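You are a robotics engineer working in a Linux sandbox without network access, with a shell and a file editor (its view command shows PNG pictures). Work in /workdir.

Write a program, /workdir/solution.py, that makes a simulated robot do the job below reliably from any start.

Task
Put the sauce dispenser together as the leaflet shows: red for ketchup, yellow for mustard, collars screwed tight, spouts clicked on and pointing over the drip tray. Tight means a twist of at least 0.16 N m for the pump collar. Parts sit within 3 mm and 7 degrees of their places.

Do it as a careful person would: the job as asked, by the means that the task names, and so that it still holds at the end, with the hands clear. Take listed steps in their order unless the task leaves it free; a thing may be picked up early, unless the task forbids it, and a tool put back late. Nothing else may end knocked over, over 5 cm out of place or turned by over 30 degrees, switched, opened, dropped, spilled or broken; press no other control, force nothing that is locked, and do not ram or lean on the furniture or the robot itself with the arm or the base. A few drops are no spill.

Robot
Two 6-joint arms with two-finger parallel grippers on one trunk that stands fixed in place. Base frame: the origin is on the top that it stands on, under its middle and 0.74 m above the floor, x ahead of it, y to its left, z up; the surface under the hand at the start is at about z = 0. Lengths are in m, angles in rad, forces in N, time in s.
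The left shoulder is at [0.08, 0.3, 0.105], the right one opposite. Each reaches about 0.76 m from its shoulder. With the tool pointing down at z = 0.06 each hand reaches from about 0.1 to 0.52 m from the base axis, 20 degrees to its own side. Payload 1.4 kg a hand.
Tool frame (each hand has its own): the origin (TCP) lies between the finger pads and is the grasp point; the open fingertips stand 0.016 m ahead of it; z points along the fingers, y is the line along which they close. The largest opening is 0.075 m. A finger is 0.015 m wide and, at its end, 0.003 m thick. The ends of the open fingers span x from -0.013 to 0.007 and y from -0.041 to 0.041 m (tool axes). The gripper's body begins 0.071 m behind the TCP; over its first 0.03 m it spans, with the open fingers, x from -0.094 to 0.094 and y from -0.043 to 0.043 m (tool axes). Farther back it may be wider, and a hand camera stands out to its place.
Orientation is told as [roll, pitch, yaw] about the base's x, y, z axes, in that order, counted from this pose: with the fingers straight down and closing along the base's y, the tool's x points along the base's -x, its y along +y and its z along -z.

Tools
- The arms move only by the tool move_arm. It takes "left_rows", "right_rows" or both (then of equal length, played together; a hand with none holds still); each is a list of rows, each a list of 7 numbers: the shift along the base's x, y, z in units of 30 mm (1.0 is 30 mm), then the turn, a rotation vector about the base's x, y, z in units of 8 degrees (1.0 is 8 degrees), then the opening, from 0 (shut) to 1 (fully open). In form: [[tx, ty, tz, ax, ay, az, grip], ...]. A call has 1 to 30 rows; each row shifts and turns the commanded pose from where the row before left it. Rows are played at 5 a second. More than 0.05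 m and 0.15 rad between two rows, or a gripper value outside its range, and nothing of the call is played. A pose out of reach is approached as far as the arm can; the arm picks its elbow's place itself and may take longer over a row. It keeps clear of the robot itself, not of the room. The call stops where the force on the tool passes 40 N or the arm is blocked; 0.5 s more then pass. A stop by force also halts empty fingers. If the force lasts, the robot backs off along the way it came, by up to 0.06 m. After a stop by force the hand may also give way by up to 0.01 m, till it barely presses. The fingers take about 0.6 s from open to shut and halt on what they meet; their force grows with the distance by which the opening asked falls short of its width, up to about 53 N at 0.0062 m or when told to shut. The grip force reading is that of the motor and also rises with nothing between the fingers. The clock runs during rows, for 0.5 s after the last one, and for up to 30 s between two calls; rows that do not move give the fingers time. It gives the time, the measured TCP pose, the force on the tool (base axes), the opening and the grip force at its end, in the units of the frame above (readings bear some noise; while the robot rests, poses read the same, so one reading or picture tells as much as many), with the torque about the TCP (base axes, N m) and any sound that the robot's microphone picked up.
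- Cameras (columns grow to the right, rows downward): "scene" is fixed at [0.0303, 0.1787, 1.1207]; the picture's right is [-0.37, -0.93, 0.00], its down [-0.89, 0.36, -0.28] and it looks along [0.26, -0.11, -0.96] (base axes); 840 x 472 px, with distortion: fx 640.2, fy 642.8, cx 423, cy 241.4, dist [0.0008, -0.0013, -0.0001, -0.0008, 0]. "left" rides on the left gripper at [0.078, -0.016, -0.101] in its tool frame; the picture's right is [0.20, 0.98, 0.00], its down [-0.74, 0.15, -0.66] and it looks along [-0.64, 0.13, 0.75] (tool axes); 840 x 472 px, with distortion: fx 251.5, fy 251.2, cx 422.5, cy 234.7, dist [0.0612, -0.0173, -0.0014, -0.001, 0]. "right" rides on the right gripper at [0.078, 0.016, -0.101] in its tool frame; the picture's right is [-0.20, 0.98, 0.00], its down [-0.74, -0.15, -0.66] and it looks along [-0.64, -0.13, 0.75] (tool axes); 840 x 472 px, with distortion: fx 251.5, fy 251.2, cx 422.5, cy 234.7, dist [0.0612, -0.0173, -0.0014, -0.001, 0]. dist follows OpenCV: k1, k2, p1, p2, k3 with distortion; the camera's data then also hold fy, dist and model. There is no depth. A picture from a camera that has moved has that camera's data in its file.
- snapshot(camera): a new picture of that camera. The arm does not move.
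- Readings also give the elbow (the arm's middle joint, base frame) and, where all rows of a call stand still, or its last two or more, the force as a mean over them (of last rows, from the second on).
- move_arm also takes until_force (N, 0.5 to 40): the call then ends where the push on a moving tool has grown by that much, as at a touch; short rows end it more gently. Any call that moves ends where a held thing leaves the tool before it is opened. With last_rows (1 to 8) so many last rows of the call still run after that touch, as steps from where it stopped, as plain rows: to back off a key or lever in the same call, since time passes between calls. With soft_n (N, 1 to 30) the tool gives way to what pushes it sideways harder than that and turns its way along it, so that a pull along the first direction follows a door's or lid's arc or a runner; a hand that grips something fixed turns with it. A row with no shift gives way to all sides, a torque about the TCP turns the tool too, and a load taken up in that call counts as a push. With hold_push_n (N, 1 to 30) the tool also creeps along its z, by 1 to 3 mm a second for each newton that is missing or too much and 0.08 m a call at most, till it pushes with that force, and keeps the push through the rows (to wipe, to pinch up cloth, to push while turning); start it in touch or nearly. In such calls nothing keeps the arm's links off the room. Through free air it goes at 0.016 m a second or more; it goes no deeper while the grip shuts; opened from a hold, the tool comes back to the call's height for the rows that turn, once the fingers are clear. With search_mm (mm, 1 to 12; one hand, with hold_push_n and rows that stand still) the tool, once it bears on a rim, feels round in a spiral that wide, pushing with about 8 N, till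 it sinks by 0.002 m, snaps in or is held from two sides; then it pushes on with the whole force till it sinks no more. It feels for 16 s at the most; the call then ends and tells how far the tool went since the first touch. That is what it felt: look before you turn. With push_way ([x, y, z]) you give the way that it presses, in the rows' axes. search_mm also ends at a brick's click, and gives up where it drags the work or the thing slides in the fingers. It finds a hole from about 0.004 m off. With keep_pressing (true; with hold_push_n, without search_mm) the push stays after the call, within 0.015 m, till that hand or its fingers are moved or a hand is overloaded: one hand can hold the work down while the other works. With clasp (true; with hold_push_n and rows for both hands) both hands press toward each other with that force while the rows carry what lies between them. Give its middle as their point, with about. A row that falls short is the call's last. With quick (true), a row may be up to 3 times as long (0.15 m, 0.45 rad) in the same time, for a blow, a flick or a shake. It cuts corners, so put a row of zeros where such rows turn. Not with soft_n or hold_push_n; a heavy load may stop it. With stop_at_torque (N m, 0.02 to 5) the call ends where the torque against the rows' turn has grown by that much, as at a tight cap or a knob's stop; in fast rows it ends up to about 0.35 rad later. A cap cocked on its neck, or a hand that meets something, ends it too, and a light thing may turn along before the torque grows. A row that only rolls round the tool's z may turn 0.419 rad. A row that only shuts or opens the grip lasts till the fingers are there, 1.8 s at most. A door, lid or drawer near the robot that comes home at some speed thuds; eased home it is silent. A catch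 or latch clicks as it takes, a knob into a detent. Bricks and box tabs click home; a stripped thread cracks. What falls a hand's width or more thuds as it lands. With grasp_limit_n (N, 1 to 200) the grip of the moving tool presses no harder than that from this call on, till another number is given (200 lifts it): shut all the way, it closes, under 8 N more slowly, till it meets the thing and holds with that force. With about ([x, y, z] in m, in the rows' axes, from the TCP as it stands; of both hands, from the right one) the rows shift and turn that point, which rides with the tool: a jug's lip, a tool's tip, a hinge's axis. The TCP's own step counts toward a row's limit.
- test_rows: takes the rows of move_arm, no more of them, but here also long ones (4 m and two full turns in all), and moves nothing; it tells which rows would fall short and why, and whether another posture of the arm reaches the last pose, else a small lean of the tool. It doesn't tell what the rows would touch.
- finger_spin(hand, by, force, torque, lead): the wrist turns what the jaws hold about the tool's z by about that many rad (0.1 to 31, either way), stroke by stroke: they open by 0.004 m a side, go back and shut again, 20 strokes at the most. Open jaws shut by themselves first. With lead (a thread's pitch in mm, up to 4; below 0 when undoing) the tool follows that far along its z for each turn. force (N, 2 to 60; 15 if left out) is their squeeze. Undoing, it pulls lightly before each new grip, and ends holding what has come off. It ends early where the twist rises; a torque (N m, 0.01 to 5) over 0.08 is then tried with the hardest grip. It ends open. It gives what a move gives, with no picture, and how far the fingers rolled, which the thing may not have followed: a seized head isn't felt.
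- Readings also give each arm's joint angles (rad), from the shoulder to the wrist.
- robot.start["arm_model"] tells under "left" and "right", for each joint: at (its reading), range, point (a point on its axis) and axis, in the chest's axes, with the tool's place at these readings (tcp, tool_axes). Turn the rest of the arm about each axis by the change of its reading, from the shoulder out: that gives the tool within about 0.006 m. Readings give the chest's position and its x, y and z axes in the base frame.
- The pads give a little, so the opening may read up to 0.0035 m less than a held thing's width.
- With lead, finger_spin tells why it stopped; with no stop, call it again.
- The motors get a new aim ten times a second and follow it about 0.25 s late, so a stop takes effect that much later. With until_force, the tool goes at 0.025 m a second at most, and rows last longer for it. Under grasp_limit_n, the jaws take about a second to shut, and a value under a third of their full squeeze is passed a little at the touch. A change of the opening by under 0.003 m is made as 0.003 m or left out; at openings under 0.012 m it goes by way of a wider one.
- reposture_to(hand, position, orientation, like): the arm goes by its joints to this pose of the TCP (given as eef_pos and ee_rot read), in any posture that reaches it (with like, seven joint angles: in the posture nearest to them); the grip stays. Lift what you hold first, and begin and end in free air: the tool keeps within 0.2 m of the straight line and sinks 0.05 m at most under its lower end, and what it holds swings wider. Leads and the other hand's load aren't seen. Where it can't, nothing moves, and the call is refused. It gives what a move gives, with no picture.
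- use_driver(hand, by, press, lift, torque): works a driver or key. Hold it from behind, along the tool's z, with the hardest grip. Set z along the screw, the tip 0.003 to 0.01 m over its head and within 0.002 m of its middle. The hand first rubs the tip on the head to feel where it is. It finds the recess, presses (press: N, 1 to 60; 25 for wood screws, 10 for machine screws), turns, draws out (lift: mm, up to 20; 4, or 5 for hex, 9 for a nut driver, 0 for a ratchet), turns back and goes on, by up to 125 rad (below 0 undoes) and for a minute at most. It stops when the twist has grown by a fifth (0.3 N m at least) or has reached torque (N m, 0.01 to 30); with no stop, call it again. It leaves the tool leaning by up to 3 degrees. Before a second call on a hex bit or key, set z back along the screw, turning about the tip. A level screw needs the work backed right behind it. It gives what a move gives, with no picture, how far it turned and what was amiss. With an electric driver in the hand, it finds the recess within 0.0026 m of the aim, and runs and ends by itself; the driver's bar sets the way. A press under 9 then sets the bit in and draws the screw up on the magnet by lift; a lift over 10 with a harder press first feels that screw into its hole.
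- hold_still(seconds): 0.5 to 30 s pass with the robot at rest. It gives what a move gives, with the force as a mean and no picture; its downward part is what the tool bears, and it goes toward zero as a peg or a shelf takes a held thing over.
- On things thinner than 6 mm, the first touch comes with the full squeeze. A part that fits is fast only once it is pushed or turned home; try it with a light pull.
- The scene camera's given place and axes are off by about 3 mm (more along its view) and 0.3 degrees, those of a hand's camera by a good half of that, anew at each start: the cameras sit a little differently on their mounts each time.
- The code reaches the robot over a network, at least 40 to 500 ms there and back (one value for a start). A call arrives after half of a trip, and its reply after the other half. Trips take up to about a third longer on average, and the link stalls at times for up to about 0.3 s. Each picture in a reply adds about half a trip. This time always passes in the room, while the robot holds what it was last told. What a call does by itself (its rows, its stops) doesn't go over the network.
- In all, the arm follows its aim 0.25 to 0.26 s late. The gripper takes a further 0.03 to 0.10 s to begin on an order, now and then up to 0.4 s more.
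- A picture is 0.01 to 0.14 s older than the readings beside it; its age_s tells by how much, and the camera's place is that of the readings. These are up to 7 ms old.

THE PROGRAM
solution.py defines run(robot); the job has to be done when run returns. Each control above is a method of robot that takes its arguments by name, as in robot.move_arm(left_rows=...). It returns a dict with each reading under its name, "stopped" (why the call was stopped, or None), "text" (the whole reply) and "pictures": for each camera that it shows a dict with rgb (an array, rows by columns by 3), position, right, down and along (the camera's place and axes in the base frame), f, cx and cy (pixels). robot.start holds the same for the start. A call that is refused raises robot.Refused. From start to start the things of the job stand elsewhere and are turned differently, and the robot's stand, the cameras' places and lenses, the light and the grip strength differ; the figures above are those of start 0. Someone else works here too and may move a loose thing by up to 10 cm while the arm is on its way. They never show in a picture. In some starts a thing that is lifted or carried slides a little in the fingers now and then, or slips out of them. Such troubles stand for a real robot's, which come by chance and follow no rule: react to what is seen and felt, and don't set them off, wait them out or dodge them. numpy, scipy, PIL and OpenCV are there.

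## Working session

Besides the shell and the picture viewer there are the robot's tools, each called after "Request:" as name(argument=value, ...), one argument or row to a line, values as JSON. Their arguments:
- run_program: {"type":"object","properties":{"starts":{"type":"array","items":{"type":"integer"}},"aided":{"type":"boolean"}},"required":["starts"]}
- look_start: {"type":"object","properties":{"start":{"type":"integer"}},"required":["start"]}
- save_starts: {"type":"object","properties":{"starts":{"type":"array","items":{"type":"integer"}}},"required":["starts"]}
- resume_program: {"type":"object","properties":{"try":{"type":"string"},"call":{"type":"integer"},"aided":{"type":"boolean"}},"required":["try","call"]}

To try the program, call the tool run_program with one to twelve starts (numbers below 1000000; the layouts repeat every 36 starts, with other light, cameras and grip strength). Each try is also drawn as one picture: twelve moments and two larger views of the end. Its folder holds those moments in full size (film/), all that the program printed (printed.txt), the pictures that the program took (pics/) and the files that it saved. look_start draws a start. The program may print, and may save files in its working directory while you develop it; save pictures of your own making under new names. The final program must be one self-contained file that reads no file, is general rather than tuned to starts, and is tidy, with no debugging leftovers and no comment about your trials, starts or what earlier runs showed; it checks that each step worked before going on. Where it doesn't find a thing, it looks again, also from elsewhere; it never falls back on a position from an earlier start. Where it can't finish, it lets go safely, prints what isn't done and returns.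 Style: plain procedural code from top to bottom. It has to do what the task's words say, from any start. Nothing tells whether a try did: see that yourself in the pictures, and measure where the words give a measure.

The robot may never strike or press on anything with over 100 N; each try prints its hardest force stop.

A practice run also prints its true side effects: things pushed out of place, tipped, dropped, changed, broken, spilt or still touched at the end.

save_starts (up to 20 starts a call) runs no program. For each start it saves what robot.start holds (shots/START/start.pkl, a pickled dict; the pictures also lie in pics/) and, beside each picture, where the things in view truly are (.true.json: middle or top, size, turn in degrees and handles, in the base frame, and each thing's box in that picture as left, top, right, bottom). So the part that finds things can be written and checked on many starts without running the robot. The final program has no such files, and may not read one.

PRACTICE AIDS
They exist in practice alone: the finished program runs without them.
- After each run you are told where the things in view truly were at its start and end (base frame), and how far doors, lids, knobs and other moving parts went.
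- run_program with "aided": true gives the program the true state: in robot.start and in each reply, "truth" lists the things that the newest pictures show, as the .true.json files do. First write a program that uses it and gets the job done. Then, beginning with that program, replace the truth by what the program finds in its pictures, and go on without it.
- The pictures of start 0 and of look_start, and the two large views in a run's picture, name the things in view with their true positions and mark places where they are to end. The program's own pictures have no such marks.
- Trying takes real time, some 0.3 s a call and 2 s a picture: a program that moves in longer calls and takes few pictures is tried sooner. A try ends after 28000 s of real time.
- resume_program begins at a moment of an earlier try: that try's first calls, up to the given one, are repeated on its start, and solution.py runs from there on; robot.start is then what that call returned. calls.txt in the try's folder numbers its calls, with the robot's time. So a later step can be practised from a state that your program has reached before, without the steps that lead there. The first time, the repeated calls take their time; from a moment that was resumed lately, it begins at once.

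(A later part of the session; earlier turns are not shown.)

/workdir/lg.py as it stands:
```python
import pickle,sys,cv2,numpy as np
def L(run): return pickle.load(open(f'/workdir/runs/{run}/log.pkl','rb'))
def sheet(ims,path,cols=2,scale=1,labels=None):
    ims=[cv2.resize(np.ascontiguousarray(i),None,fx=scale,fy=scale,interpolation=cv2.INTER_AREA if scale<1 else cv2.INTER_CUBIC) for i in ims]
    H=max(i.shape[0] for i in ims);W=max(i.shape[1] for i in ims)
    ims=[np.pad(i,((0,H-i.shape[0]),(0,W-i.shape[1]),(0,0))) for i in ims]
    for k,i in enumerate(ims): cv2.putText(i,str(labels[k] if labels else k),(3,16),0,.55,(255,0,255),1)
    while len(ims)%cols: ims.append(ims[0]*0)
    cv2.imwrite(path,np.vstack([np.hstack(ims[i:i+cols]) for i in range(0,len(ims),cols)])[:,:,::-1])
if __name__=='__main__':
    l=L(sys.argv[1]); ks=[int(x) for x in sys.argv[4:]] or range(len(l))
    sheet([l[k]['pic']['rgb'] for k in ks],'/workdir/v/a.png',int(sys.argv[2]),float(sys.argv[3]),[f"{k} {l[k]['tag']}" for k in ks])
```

Request:
run_program(
  starts=[319,320,321,322,323,324,325,326,327],
)

```text
start 319: the program ran to its end; ended at 1478 s after 966 calls; force stops 0; side effects: none; picture: runs/060_start319/film.png
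truly, at the start (base frame, m): sauce dispenser middle [0.232, 0.162, 0.052], turned -179.0 degrees; drip tray middle [0.441, 0.279, 0.011], turned 73.0 degrees; pump barrel middle [0.511, 0.484, 0.049], turned 63.0 degrees; valve ball middle [0.407, -0.09, 0.01], turned 89.0 degrees; pump spring middle [0.433, 0.122, 0.02], turned 156.0 degrees; pump plunger middle [0.25, 0.003, 0.04], turned 6.0 degrees; pump barrel middle [0.327, -0.033, 0.049], turned 59.0 degrees; valve ball middle [0.539, 0.091, 0.01], turned 118.0 degrees; pump spring middle [0.446, 0.061, 0.02], turned -146.0 degrees; pump plunger middle [0.269, 0.29, 0.04], turned 6.0 degrees; pump collar middle [0.295, 0.56, 0.02], turned -11.0 degrees; pump spout middle [0.29, 0.388, 0.015], turned 17.0 degrees; pump collar middle [0.462, -0.312, 0.02], turned 109.0 degrees; pump spout middle [0.265, -0.247, 0.015], turned 150.0 degrees; ball rest middle [0.48, -0.16, 0.007], turned -90.0 degrees; leaflet middle [0.712, 0.053, 0.133], turned -91.0 degrees
truly, at the end (base frame, m): sauce dispenser middle [0.232, 0.163, 0.052], turned -179.0 degrees; drip tray middle [0.23, 0.214, 0.015], turned 0.0 degrees; pump plunger middle [0.293, 0.132, 0.135], turned 4.0 degrees; pump plunger middle [0.173, 0.131, 0.135], turned -67.0 degrees; pump collar middle [0.293, 0.132, 0.112], turned -94.0 degrees; pump spout middle [0.293, 0.167, 0.178], turned -179.0 degrees; pump collar middle [0.173, 0.13, 0.112], turned 178.0 degrees; pump spout middle [0.172, 0.166, 0.178], turned -179.0 degrees
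Setback: the spout is no longer where it was
The dispenser is put together.

start 320: the program ran to its end; ended at 1603 s after 1140 calls; force stops 0; side effects: none; picture: runs/060_start320/film.png
truly, at the start (base frame, m): sauce dispenser middle [0.2, 0.045, 0.052], turned 13.0 degrees; drip tray middle [0.502, 0.451, 0.011], turned -32.0 degrees; pump barrel middle [0.49, 0.24, 0.049], turned -101.0 degrees; valve ball middle [0.469, -0.054, 0.01], turned -156.0 degrees; pump spring middle [0.466, 0.345, 0.02], turned -61.0 degrees; pump plunger middle [0.269, -0.103, 0.04], turned -44.0 degrees; pump barrel middle [0.397, -0.024, 0.049], turned -135.0 degrees; valve ball middle [0.547, -0.329, 0.01], turned 135.0 degrees; pump spring middle [0.342, -0.107, 0.02], turned -134.0 degrees; pump plunger middle [0.423, 0.173, 0.04], turned -125.0 degrees; pump collar middle [0.365, 0.242, 0.02], turned -82.0 degrees; pump spout middle [0.492, 0.063, 0.015], turned 41.0 degrees; pump collar middle [0.357, -0.221, 0.02], turned 119.0 degrees; pump spout middle [0.553, -0.135, 0.015], turned 171.0 degrees; ball rest middle [0.48, -0.26, 0.007], turned -90.0 degrees; leaflet middle [0.704, 0.086, 0.133], turned -93.0 degrees
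truly, at the end (base frame, m): sauce dispenser middle [0.2, 0.045, 0.052], turned 13.0 degrees; drip tray middle [0.213, -0.006, 0.015], turned 13.0 degrees; pump plunger middle [0.135, 0.062, 0.135], turned -10.0 degrees; pump plunger middle [0.252, 0.089, 0.135], turned -148.0 degrees; pump collar middle [0.135, 0.063, 0.112], turned -146.0 degrees; pump spout middle [0.143, 0.028, 0.178], turned 13.0 degrees; pump collar middle [0.252, 0.089, 0.112], turned 167.0 degrees; pump spout middle [0.26, 0.055, 0.178], turned 13.0 degrees
Setback: the spring won't go into its place
The dispenser is put together.

start 321: the program ran to its end; ended at 1688 s after 997 calls; force stops 0; side effects: none; picture: runs/060_start321/film.png
truly, at the start (base frame, m): sauce dispenser middle [0.232, 0.063, 0.052], turned -45.0 degrees; drip tray middle [0.271, 0.208, 0.011], turned 136.0 degrees; pump barrel middle [0.112, -0.075, 0.049], turned -149.0 degrees; valve ball middle [0.56, 0.016, 0.01], turned -69.0 degrees; pump spring middle [0.426, 0.124, 0.02], turned 42.0 degrees; pump plunger middle [0.395, -0.109, 0.04], turned -12.0 degrees; pump barrel middle [0.323, -0.124, 0.049], turned 44.0 degrees; valve ball middle [0.595, -0.169, 0.01], turned -177.0 degrees; pump spring middle [0.402, -0.002, 0.02], turned -94.0 degrees; pump plunger middle [0.1, 0.02, 0.04], turned -173.0 degrees; pump collar middle [0.158, 0.369, 0.02], turned -172.0 degrees; pump spout middle [-0.072, 0.082, 0.015], turned 98.0 degrees; pump collar middle [0.445, -0.185, 0.02], turned 76.0 degrees; pump spout middle [0.475, 0.074, 0.015], turned 159.0 degrees; leaflet middle [0.473, 0.317, 0.133], turned -44.0 degrees; ball rest middle [0.523, -0.057, 0.007], turned -45.0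 degrees
truly, at the end (base frame, m): sauce dispenser middle [0.232, 0.063, 0.052], turned -45.0 degrees; drip tray middle [0.196, 0.024, 0.015], turned 135.0 degrees; pump plunger middle [0.297, 0.043, 0.135], turned -130.0 degrees; pump collar middle [0.297, 0.042, 0.112], turned -172.0 degrees; pump spout middle [0.187, 0.102, 0.178], turned -45.0 degrees; pump collar middle [0.212, 0.127, 0.112], turned 128.0 degrees; pump spout middle [0.272, 0.018, 0.178], turned -45.0 degrees; leaflet middle [0.473, 0.317, 0.133], turned -44.0 degrees; utensil crock middle [0.078, 0.757, 0.085], turned -49.0 degrees
Setback: the hand can't get to the spout
The dispenser is put together.

start 322: the program ran to its end; ended at 1566 s after 845 calls; force stops 0; side effects: sw burner1 tipped; sw burner1 was pushed out of place; sw ball rest was pushed out of place; picture: runs/060_start322/film.png
truly, at the start (base frame, m): sauce dispenser middle [0.256, 0.42, 0.052], turned -91.0 degrees; drip tray middle [0.38, 0.706, 0.011], turned 29.0 degrees; pump barrel middle [0.21, 0.739, 0.049], turned 154.0 degrees; valve ball middle [0.135, 0.165, 0.01], turned 154.0 degrees; pump spring middle [0.107, 0.459, 0.02], turned 108.0 degrees; pump plunger middle [0.349, -0.001, 0.04], turned 2.0 degrees; pump barrel middle [0.398, 0.344, 0.049], turned 49.0 degrees; valve ball middle [0.253, 0.115, 0.01], turned 60.0 degrees; pump spring middle [0.194, 0.204, 0.02], turned -116.0 degrees; pump plunger middle [0.212, 0.586, 0.04], turned 87.0 degrees; pump collar middle [0.405, 0.474, 0.02], turned 155.0 degrees; pump spout middle [0.183, 0.657, 0.015], turned 95.0 degrees; pump collar middle [0.34, 0.224, 0.02], turned -175.0 degrees; pump spout middle [0.111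, 0.053, 0.015], turned -45.0 degrees; leaflet middle [0.571, 0.34, 0.133], turned -89.0 degrees; ball rest middle [0.38, 0.09, 0.007], turned -90.0 degrees
truly, at the end (base frame, m): sauce dispenser middle [0.255, 0.42, 0.052], turned -91.0 degrees; drip tray middle [0.203, 0.421, 0.015], turned 88.0 degrees; pump barrel middle [0.285, 0.36, 0.078], turned 99.0 degrees; pump plunger middle [0.305, 0.044, 0.011], turned 50.0 degrees; pump barrel middle [0.288, 0.479, 0.078], turned 91.0 degrees; pump collar middle [0.405, 0.474, 0.02], turned 155.0 degrees; pump spout middle [0.102, 0.056, 0.015], turned -31.0 degrees; ball rest middle [0.307, 0.169, 0.007], turned 177.0 degrees
Setback: the fingers missed the spring
Setback: the spring can't be lined up
Setback: the spring doesn't sit in the fingers as it should
Setback: the spring can't be lined up
Setback: no room to set the spring down
Setback: the hand can't get to the spring
Setback: the hand can't get to the spring
Setback: the hand can't get to the spring
Setback: the fingers missed the spring
Setback: the spring doesn't sit in the fingers as it should
Setback: the spring doesn't sit in the fingers as it should
Not done: spring (yellow), plunger (red), plunger (yellow), collar (red), collar (yellow), spout (red), spout (yellow)

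start 323: the program ran to its end; ended at 1530 s after 971 calls; force stops 0; side effects: none; picture: runs/060_start323/film.png
truly, at the start (base frame, m): sauce dispenser middle [0.374, 0.132, 0.052], turned -50.0 degrees; drip tray middle [0.553, 0.165, 0.011], turned -91.0 degrees; pump barrel middle [0.292, 0.515, 0.049], turned -45.0 degrees; valve ball middle [0.479, -0.2, 0.024], turned -3.0 degrees; pump spring middle [0.196, 0.205, 0.02], turned -134.0 degrees; pump plunger middle [0.206, -0.103, 0.04], turned -172.0 degrees; pump barrel middle [0.402, -0.089, 0.049], turned -76.0 degrees; valve ball middle [0.531, -0.137, 0.01], turned -78.0 degrees; pump spring middle [0.545, -0.032, 0.02], turned 166.0 degrees; pump plunger middle [0.612, 0.44, 0.04], turned 168.0 degrees; pump collar middle [0.414, 0.477, 0.02], turned -91.0 degrees; pump spout middle [0.385, 0.354, 0.015], turned -18.0 degrees; pump collar middle [0.443, -0.283, 0.02], turned -60.0 degrees; pump spout middle [0.304, -0.183, 0.015], turned -105.0 degrees; ball rest middle [0.471, -0.157, 0.007], turned -89.0 degrees; leaflet middle [0.71, 0.104, 0.133], turned -94.0 degrees
truly, at the end (base frame, m): sauce dispenser middle [0.374, 0.132, 0.052], turned -50.0 degrees; drip tray middle [0.335, 0.099, 0.015], turned -50.0 degrees; pump plunger middle [0.36, 0.198, 0.135], turned -119.0 degrees; pump plunger middle [0.436, 0.106, 0.135], turned 131.0 degrees; pump collar middle [0.36, 0.198, 0.112], turned -157.0 degrees; pump spout middle [0.334, 0.175, 0.178], turned -49.0 degrees; pump collar middle [0.437, 0.106, 0.112], turned -15.0 degrees; pump spout middle [0.41, 0.083, 0.178], turned -49.0 degrees
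Setback: the tray has been moved
The dispenser is put together.

start 324: the program ran to its end; ended at 1589 s after 1033 calls; force stops 0; side effects: none; picture: runs/060_start324/film.png
truly, at the start (base frame, m): sauce dispenser middle [0.396, 0.134, 0.052], turned 85.0 degrees; drip tray middle [0.473, 0.344, 0.011], turned -3.0 degrees; pump barrel middle [0.54, 0.259, 0.049], turned -147.0 degrees; valve ball middle [0.519, 0.075, 0.01], turned -111.0 degrees; pump spring middle [0.258, 0.087, 0.02], turned -92.0 degrees; pump plunger middle [0.524, -0.046, 0.04], turned 95.0 degrees; pump barrel middle [0.305, -0.194, 0.049], turned 51.0 degrees; valve ball middle [0.395, -0.306, 0.01], turned -9.0 degrees; pump spring middle [0.187, -0.01, 0.02], turned 145.0 degrees; pump plunger middle [0.517, 0.028, 0.04], turned 177.0 degrees; pump collar middle [0.331, 0.485, 0.02], turned -11.0 degrees; pump collar middle [0.388, -0.233, 0.02], turned -86.0 degrees; pump spout middle [0.507, -0.301, 0.015], turned 32.0 degrees; ball rest middle [0.48, -0.16, 0.007], turned -90.0 degrees; leaflet middle [0.695, 0.19, 0.133], turned -91.0 degrees; yellow mustard refill middle [0.73, -0.5, 0.13], turned -85.0 degrees
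truly, at the end (base frame, m): sauce dispenser middle [0.396, 0.134, 0.052], turned 85.0 degrees; drip tray middle [0.449, 0.128, 0.015], turned -95.0 degrees; pump plunger middle [0.361, 0.077, 0.135], turned 118.0 degrees; pump plunger middle [0.37, 0.196, 0.135], turned -146.0 degrees; pump collar middle [0.36, 0.077, 0.112], turned -86.0 degrees; pump spout middle [0.396, 0.075, 0.178], turned 86.0 degrees; pump collar middle [0.37, 0.196, 0.112], turned -81.0 degrees; pump spout middle [0.405, 0.193, 0.178], turned 84.0 degrees
Setback: the collar slipped out of the fingers
Setback: the spout slipped out of the fingers
The dispenser is put together.

start 325: the program ran to its end; ended at 1541 s after 997 calls; force stops 0; side effects: none; picture: runs/060_start325/film.png
truly, at the start (base frame, m): sauce dispenser middle [0.203, -0.05, 0.052], turned 3.0 degrees; drip tray middle [0.489, 0.21, 0.011], turned -96.0 degrees; pump barrel middle [0.4, -0.025, 0.049], turned -90.0 degrees; valve ball middle [0.473, -0.127, 0.01], turned 130.0 degrees; pump spring middle [0.21, 0.142, 0.02], turned -147.0 degrees; pump plunger middle [0.318, -0.433, 0.04], turned -14.0 degrees; pump barrel middle [0.484, 0.025, 0.049], turned 82.0 degrees; valve ball middle [0.392, -0.307, 0.01], turned 149.0 degrees; pump spring middle [0.513, -0.06, 0.02], turned 76.0 degrees; pump plunger middle [0.413, 0.087, 0.04], turned -171.0 degrees; pump collar middle [0.173, 0.383, 0.02], turned 145.0 degrees; pump spout middle [0.335, 0.185, 0.015], turned 62.0 degrees; pump collar middle [0.395, -0.125, 0.02], turned 44.0 degrees; pump spout middle [0.198, -0.236, 0.015], turned -32.0 degrees; ball rest middle [0.43, -0.31, 0.007], turned -90.0 degrees; leaflet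 middle [0.658, -0.066, 0.133], turned -91.0 degrees
truly, at the end (base frame, m): sauce dispenser middle [0.203, -0.05, 0.052], turned 3.0 degrees; drip tray middle [0.208, -0.103, 0.015], turned -177.0 degrees; pump plunger middle [0.142, -0.022, 0.135], turned 94.0 degrees; pump plunger middle [0.261, -0.015, 0.135], turned 163.0 degrees; pump collar middle [0.262, -0.015, 0.112], turned -115.0 degrees; pump spout middle [0.144, -0.057, 0.178], turned 4.0 degrees; pump collar middle [0.142, -0.022, 0.112], turned 106.0 degrees; pump spout middle [0.263, -0.05, 0.178], turned 3.0 degrees; ball rest middle [0.43, -0.31, 0.007], turned -90.0 degrees
Setback: the tray can't be lined up
The dispenser is put together.

start 326: the program ran to its end; ended at 1315 s after 871 calls; force stops 0; side effects: none; picture: runs/060_start326/film.png
truly, at the start (base frame, m): sauce dispenser middle [0.273, 0.333, 0.052], turned -92.0 degrees; drip tray middle [0.326, 0.67, 0.011], turned 89.0 degrees; pump barrel middle [0.428, 0.368, 0.049], turned 97.0 degrees; valve ball middle [0.385, -0.064, 0.01], turned 117.0 degrees; pump spring middle [0.29, 0.519, 0.02], turned -116.0 degrees; pump plunger middle [0.146, 0.418, 0.04], turned 174.0 degrees; pump barrel middle [0.47, -0.003, 0.049], turned -79.0 degrees; valve ball middle [0.28, 0.135, 0.01], turned -170.0 degrees; pump spring middle [0.402, 0.237, 0.02], turned 176.0 degrees; pump plunger middle [0.371, 0.514, 0.04], turned -26.0 degrees; pump collar middle [0.025, 0.561, 0.02], turned 24.0 degrees; pump spout middle [0.091, 0.704, 0.015], turned -69.0 degrees; pump collar middle [0.313, -0.066, 0.02], turned 34.0 degrees; pump spout middle [0.073, 0.146, 0.015], turned -114.0 degrees; leaflet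 middle [0.623, 0.328, 0.133], turned -90.0 degrees; yellow mustard refill middle [0.63, -0.3, 0.13], turned -85.0 degrees
truly, at the end (base frame, m): sauce dispenser middle [0.273, 0.333, 0.052], turned -92.0 degrees; drip tray middle [0.222, 0.333, 0.015], turned 88.0 degrees; pump plunger middle [0.305, 0.392, 0.135], turned 108.0 degrees; pump plunger middle [0.302, 0.272, 0.135], turned -40.0 degrees; pump collar middle [0.306, 0.392, 0.112], turned -67.0 degrees; pump spout middle [0.269, 0.395, 0.177], turned -94.0 degrees; pump collar middle [0.303, 0.272, 0.112], turned 81.0 degrees; pump spout middle [0.267, 0.272, 0.178], turned -91.0 degrees
Setback: the spout slipped out of the fingers
The dispenser is put together.

start 327: the program ran to its end; ended at 2153 s after 1072 calls; force stops 0; side effects: none; picture: runs/060_start327/film.png
truly, at the start (base frame, m): sauce dispenser middle [0.468, 0.114, 0.052], turned 135.0 degrees; drip tray middle [0.696, 0.244, 0.011], turned -137.0 degrees; pump barrel middle [0.61, 0.36, 0.049], turned 60.0 degrees; valve ball middle [0.276, -0.041, 0.01], turned 154.0 degrees; pump spring middle [0.376, 0.408, 0.02], turned 8.0 degrees; pump plunger middle [0.583, -0.019, 0.04], turned 33.0 degrees; pump barrel middle [0.242, 0.033, 0.049], turned 67.0 degrees; valve ball middle [0.441, -0.086, 0.01], turned -147.0 degrees; pump spring middle [0.367, 0.293, 0.02], turned -178.0 degrees; pump plunger middle [0.781, 0.179, 0.04], turned 106.0 degrees; pump collar middle [0.719, 0.394, 0.02], turned -127.0 degrees; pump spout middle [0.527, 0.309, 0.015], turned 69.0 degrees; pump collar middle [0.172, -0.11, 0.02], turned 6.0 degrees; pump spout middle [0.306, -0.327, 0.015], turned -79.0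 degrees; ball rest middle [0.297, -0.17, 0.007], turned -135.0 degrees; yellow mustard refill middle [0.233, -0.587, 0.13], turned -130.0 degrees
truly, at the end (base frame, m): sauce dispenser middle [0.468, 0.114, 0.052], turned 135.0 degrees; drip tray middle [0.506, 0.149, 0.015], turned -46.0 degrees; pump plunger middle [0.488, 0.049, 0.135], turned -1.0 degrees; pump plunger middle [0.404, 0.134, 0.135], turned 86.0 degrees; pump collar middle [0.404, 0.134, 0.112], turned -160.0 degrees; pump spout middle [0.512, 0.074, 0.178], turned 137.0 degrees; pump collar middle [0.488, 0.049, 0.112], turned 55.0 degrees; pump spout middle [0.429, 0.158, 0.178], turned 133.0 degrees; yellow mustard refill middle [0.233, -0.587, 0.13], turned -130.0 degrees; ball rest middle [0.297, -0.17, 0.007], turned -135.0 degrees
Setback: the tray slipped out of the fingers
The dispenser is put together.
```

```bash
cd /workdir && ls runs/060_start322/pics/*.png | wc -l; ls runs/060_start322/pics/*.png | xargs -n1 basename | tr '\n' ' '; grep -n -i "stopped\|refus" runs/060_start322/calls.txt | head; cat show.py; cat build.py
```

```text
162
000_left.png 000_right.png 000_scene.png 011_scene.png 017_scene.png 021_left.png 025_left.png 028_left.png 035_right.png 039_right.png 042_right.png 049_left.png 053_left.png 056_left.png 060_left.png 064_left.png 070_right.png 074_right.png 077_right.png 081_right.png 085_right.png 088_scene.png 093_left.png 097_left.png 107_left.png 114_left.png 128_scene.png 133_left.png 136_left.png 142_left.png 147_left.png 151_left.png 153_left.png 156_left.png 197_left.png 198_scene.png 203_left.png 206_left.png 211_left.png 213_left.png 216_left.png 220_left.png 234_left.png 235_scene.png 238_left.png 242_left.png 250_left.png 254_left.png 257_left.png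 262_left.png 265_left.png 281_left.png 282_scene.png 285_left.png 295_left.png 304_left.png 307_left.png 309_left.png 312_left.png 313_scene.png 316_left.png 326_left.png 335_left.png 338_left.png 341_left.png 344_left.png 345_scene.png 348_left.png 351_left.png 355_left.png 358_left.png 361_left.png 367_left.png 374_left.png 376_left.png 381_left.png 390_left.png 391_scene.png 396_right.png 401_right.png 409_right.png 414_right.png 429_scene.png 434_left.png 437_left.png 443_scene.png 447_scene.png 452_scene.png 453_left.png 454_right.png 457_right.png 460_right.png 465_left.png 469_left.png 482_left.png 492_left.png 495_left.png 498_left.png 504_left.png 509_left.png 515_left.png 520_left.png 525_left.png 532_left.png 537_left.png 544_left.png 548_scene.png 552_scene.png 557_scene.png 558_left.png 559_right.png 564_right.png 569_left.png 574_right.png 578_right.png 585_right.png 590_right.png 594_right.png 597_right.png 602_right.png 607_right.png 614_right.png 619_right.png 624_right.png 630_right.png 635_right.png 643_scene.png 645_scene.png 648_scene.png 649_left.png 650_right.png 653_left.png 658_right.png 663_left.png 667_left.png 680_left.png 707_scene.png 710_left.png 721_left.png 748_scene.png 752_left.png 765_left.png 793_scene.png 796_left.png 799_left.png 804_left.png 806_left.png 817_scene.png 820_left.png 829_left.png 838_scene.png 842_scene.png 847_scene.png 848_left.png 849_right.png 852_left.png 855_left.png 858_left.png 862_left.png 870_left.png 882_left.png 885_left.png """show.py RUN [-s scale] [-c cols] [-z x0,y0,x1,y1] [-r] idx...   (no idx: list)"""
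import sys,pickle,glob,argparse
import build
from lg import sheet
exec(compile(build.source(True),'sol','exec'))
def logof(run): return pickle.load(open(f'/workdir/runs/{run}/log.pkl','rb'))
import functools,os
@functools.lru_cache(None)
def files_of(run):
    fs=sorted((f for f in glob.glob(f'/workdir/runs/{run}/pics/*.png') if int(os.path.basename(f).split('_')[0])>0),key=lambda f:int(os.path.basename(f).split('_')[0]))
    ns=[p['rgb'] for c in logof(run)['calls'][1:] if isinstance(c[2],dict) for p in (c[2].get('pictures') or {}).values()]
    return dict(zip(ns[::-1],fs[::-1]))
def rgb_of(run,n,cam): return cv2.imread(files_of(run)[n] if n else f'/workdir/runs/{run}/pics/000_{cam}.png')[:,:,::-1].copy()
class RS:
    def __init__(s,start): s.start=start
def restore(run,lg,m):
    begin(RS(lg.get('first') or lg['calls'][0][2]))
    S.missing=[]; D.truth=m['truth']
    S.things,S.q,S.opening,S.calibration=m['things'],dict(m['q']),m['opening'],m['calibration']
    vars(S).update(m.get('extra',{}))
    S.dispenser=next((t for t in S.things if t.kind=='dispenser'),None)
    rgb=rgb_of(run,m['n'],m['camera'])
    v=SimpleNamespace(camera=m['camera'],T=m['T'],f=m['f'],centre=m['centre'],dist=m['dist'],rgb=rgb,tones=None,n=m['n'],image=cv2.GaussianBlur(rgb.astype(np.float32),(0,0),.6))
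    v.q=S.q.get(m['camera']); v.robot=np.unpackbits(m['robot']).reshape(rgb.shape[:2])>0 if 'robot' in m else robot_mask(v)
    return v
def overlay(v,sc=1,robot=True,dots=True,gain=1.0):
    im=cv2.resize(np.clip(v.rgb*gain,0,255).astype(np.uint8),None,fx=sc,fy=sc,interpolation=cv2.INTER_CUBIC)
    if robot:
        cs,_=cv2.findContours(cv2.resize(v.robot.astype(np.uint8),None,fx=sc,fy=sc,interpolation=0),cv2.RETR_LIST,cv2.CHAIN_APPROX_NONE); cv2.drawContours(im,cs,-1,(255,0,255),1)
    for t in S.things if dots else []:
        e=edge_terms(v,t,t.T[:3,3],2)
        if e:
            for u in e.pixels: cv2.circle(im,tuple(np.round((u+.5)*sc-.5).astype(int)),0 if sc<2.5 else 1,(0,255,0) if t.state!='held' else (0,255,255),-1)
    return im
def crop(run,n,kind,size=520,gain=1.3,dots=True,k=1.1,v=None,t=None):
    if v is None:
        lg=logof(run); m=[m for m in lg['views'] if m['n']==n][-1]; v=restore(run,lg,m)
    if t is None: t=min((t for t in S.things if t.kind==kind),key=lambda t:norm(middle_of(t)-apply(v.T,np.array([0,0,.13]))))
    p=middle_of(t); d=(p-v.T[:3,3])@v.T[:3,2]; u=project(v,p); sc=size/2/(RADIUS[t.kind]/d*v.f[0]*k)
    im=cv2.warpAffine(np.clip(v.rgb*float(gain),0,255).astype(np.uint8),np.array([[sc,0,size/2-sc*u[0]],[0,sc,size/2-sc*u[1]]]),(size,size),flags=cv2.INTER_CUBIC)
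    for t in S.things if dots else []:
        e=edge_terms(v,t,t.T[:3,3],2)
        for w in e.pixels if e else []: cv2.circle(im,tuple(np.round((w-u)*sc+size/2).astype(int)),1,(0,255,0),-1)
    return im
if __name__=='__main__':
    ap=argparse.ArgumentParser();ap.add_argument('run');ap.add_argument('idx',nargs='*',type=int);ap.add_argument('-s',type=float,default=1);ap.add_argument('-c',type=int,default=2)
    ap.add_argument('-z');ap.add_argument('-r',action='store_true');ap.add_argument('-p',action='store_true');ap.add_argument('-g',type=float,default=1.0);a=ap.parse_args()
    lg=logof(a.run)
    if not a.idx: print(' '.join(f"{m['n']}:{m['tag']}" for m in lg['views'])); sys.exit()
    ims=[];labels=[]
    for n in a.idx:
        m=[m for m in lg['views'] if m['n']==n][-1]
        im=overlay(restore(a.run,lg,m),a.s,a.r,not a.p,a.g)
        if a.z: x0,y0,x1,y1=[int(int(x)*a.s) for x in a.z.split(',')]; im=im[y0:y1,x0:x1]
        ims.append(im);labels.append(f"{n} {m['tag']}")
    sheet(ims,'/workdir/v/a.png',a.c,1,labels)
"""build.py final | dev [RUN CALL [function in exp.py]]"""
import sys,glob,os
def source(dev,resume=None):
    s=''.join(open(f).read() for f in sorted(glob.glob('/workdir/src/*.py')))
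    if not dev: return ''.join(l for l in s.splitlines(True) if '#DEV' not in l)
    return s+open('/workdir/dev.py').read()+f'\nRESUME = {resume!r}\n'+f"STEPS[:] = STEPS[:{os.environ.get('N', 13)}]\n"+(open('/workdir/exp.py').read() if resume and len(resume)>2 or os.environ.get('X') else '')+os.environ.get('X','')+'\n'
if __name__=='__main__':
    a=sys.argv[2:]
    s=source(sys.argv[1]=='dev',(a[0],int(a[1]),*a[2:]) if a else None); compile(s,'solution.py','exec')
    open('/workdir/solution.py','w').write(s); print(len(s.splitlines()),'lines')
```

View /workdir/runs/060_start322/film.png

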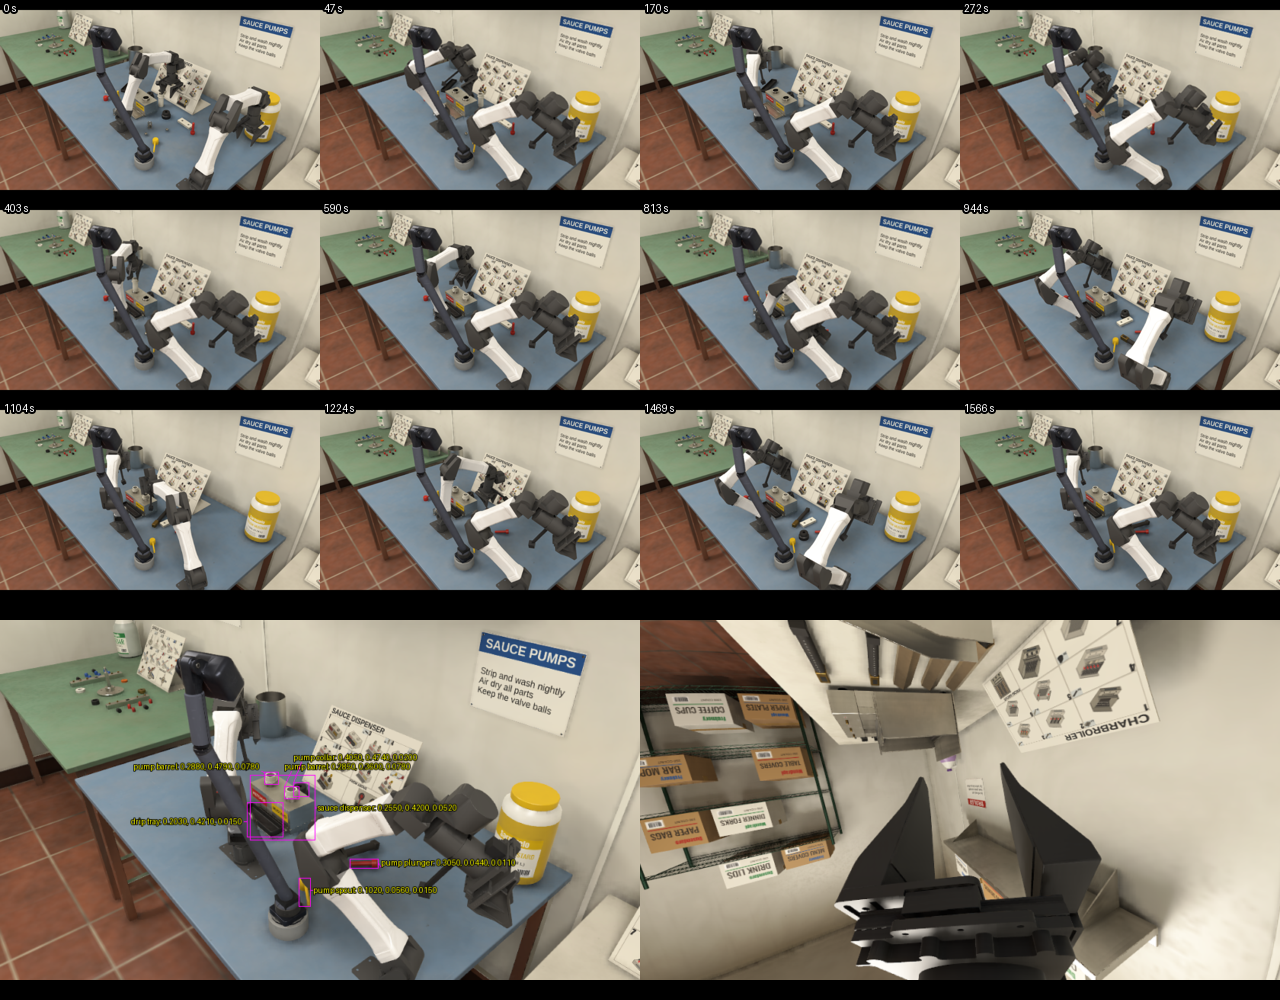

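```bash
cd /workdir && cat > t31.py <<'E'
import sys,cv2,numpy as np
run=sys.argv[1]; cols=int(sys.argv[2]); tiles=[]
for n in sys.argv[3:]:
    im=cv2.imread(f'runs/{run}/pics/{n}.png'); 
    if cols==3: im=cv2.resize(im,None,fx=.7,fy=.7,interpolation=cv2.INTER_AREA)
    cv2.putText(im,n,(5,22),0,0.7,(0,255,0),2); tiles.append(im)
while len(tiles)%cols: tiles.append(0*tiles[0])
cv2.imwrite('v/a.png',np.vstack([np.hstack(tiles[i:i+cols]) for i in range(0,len(tiles),cols)]))
E
python3 t31.py 060_start322 2 011_scene 345_scene 391_scene 429_scene 443_scene 447_scene; sed -n 380,445p runs/060_start322/calls.txt | tr '\n' ';'
```

```text
380 712.7 s move_arm;381 714.0 s move_arm;382 715.3 s move_arm;383 716.6 s move_arm;384 717.9 s move_arm;385 719.2 s move_arm;386 720.5 s move_arm;387 721.8 s move_arm;388 723.1 s move_arm;389 724.4 s move_arm;390 725.9 s move_arm;391 728.0 s move_arm;392 728.4 s snapshot;393 734.4 s move_arm;394 735.7 s move_arm;395 736.8 s reposture_to;396 741.3 s move_arm;397 741.7 s snapshot;398 743.1 s reposture_to;399 745.6 s move_arm;400 746.0 s snapshot;401 747.5 s move_arm;402 748.8 s move_arm;403 750.5 s move_arm;404 752.2 s move_arm;405 754.3 s move_arm;406 754.7 s snapshot;407 758.3 s move_arm;408 759.4 s reposture_to;409 762.5 s move_arm;410 762.9 s snapshot;411 764.2 s reposture_to;412 767.3 s move_arm;413 768.4 s reposture_to;414 771.8 s move_arm;415 772.1 s snapshot;416 772.8 s snapshot;417 773.7 s snapshot;418 775.3 s reposture_to;419 779.8 s move_arm;420 780.2 s snapshot;421 781.5 s reposture_to;422 786.1 s move_arm;423 786.4 s snapshot;424 787.8 s reposture_to;425 793.5 s move_arm;426 794.6 s reposture_to;427 800.5 s move_arm;428 800.9 s snapshot;429 806.2 s move_arm;430 807.3 s reposture_to;431 810.0 s move_arm;432 810.4 s snapshot;433 811.7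 s reposture_to;434 813.0 s move_arm;435 815.5 s move_arm;436 816.8 s move_arm;437 818.1 s move_arm;438 819.2 s move_arm;439 820.5 s move_arm;440 821.8 s move_arm;441 823.1 s move_arm;442 824.4 s move_arm;443 825.5 s move_arm;444 825.9 s snapshot;445 827.5 s move_arm;
```

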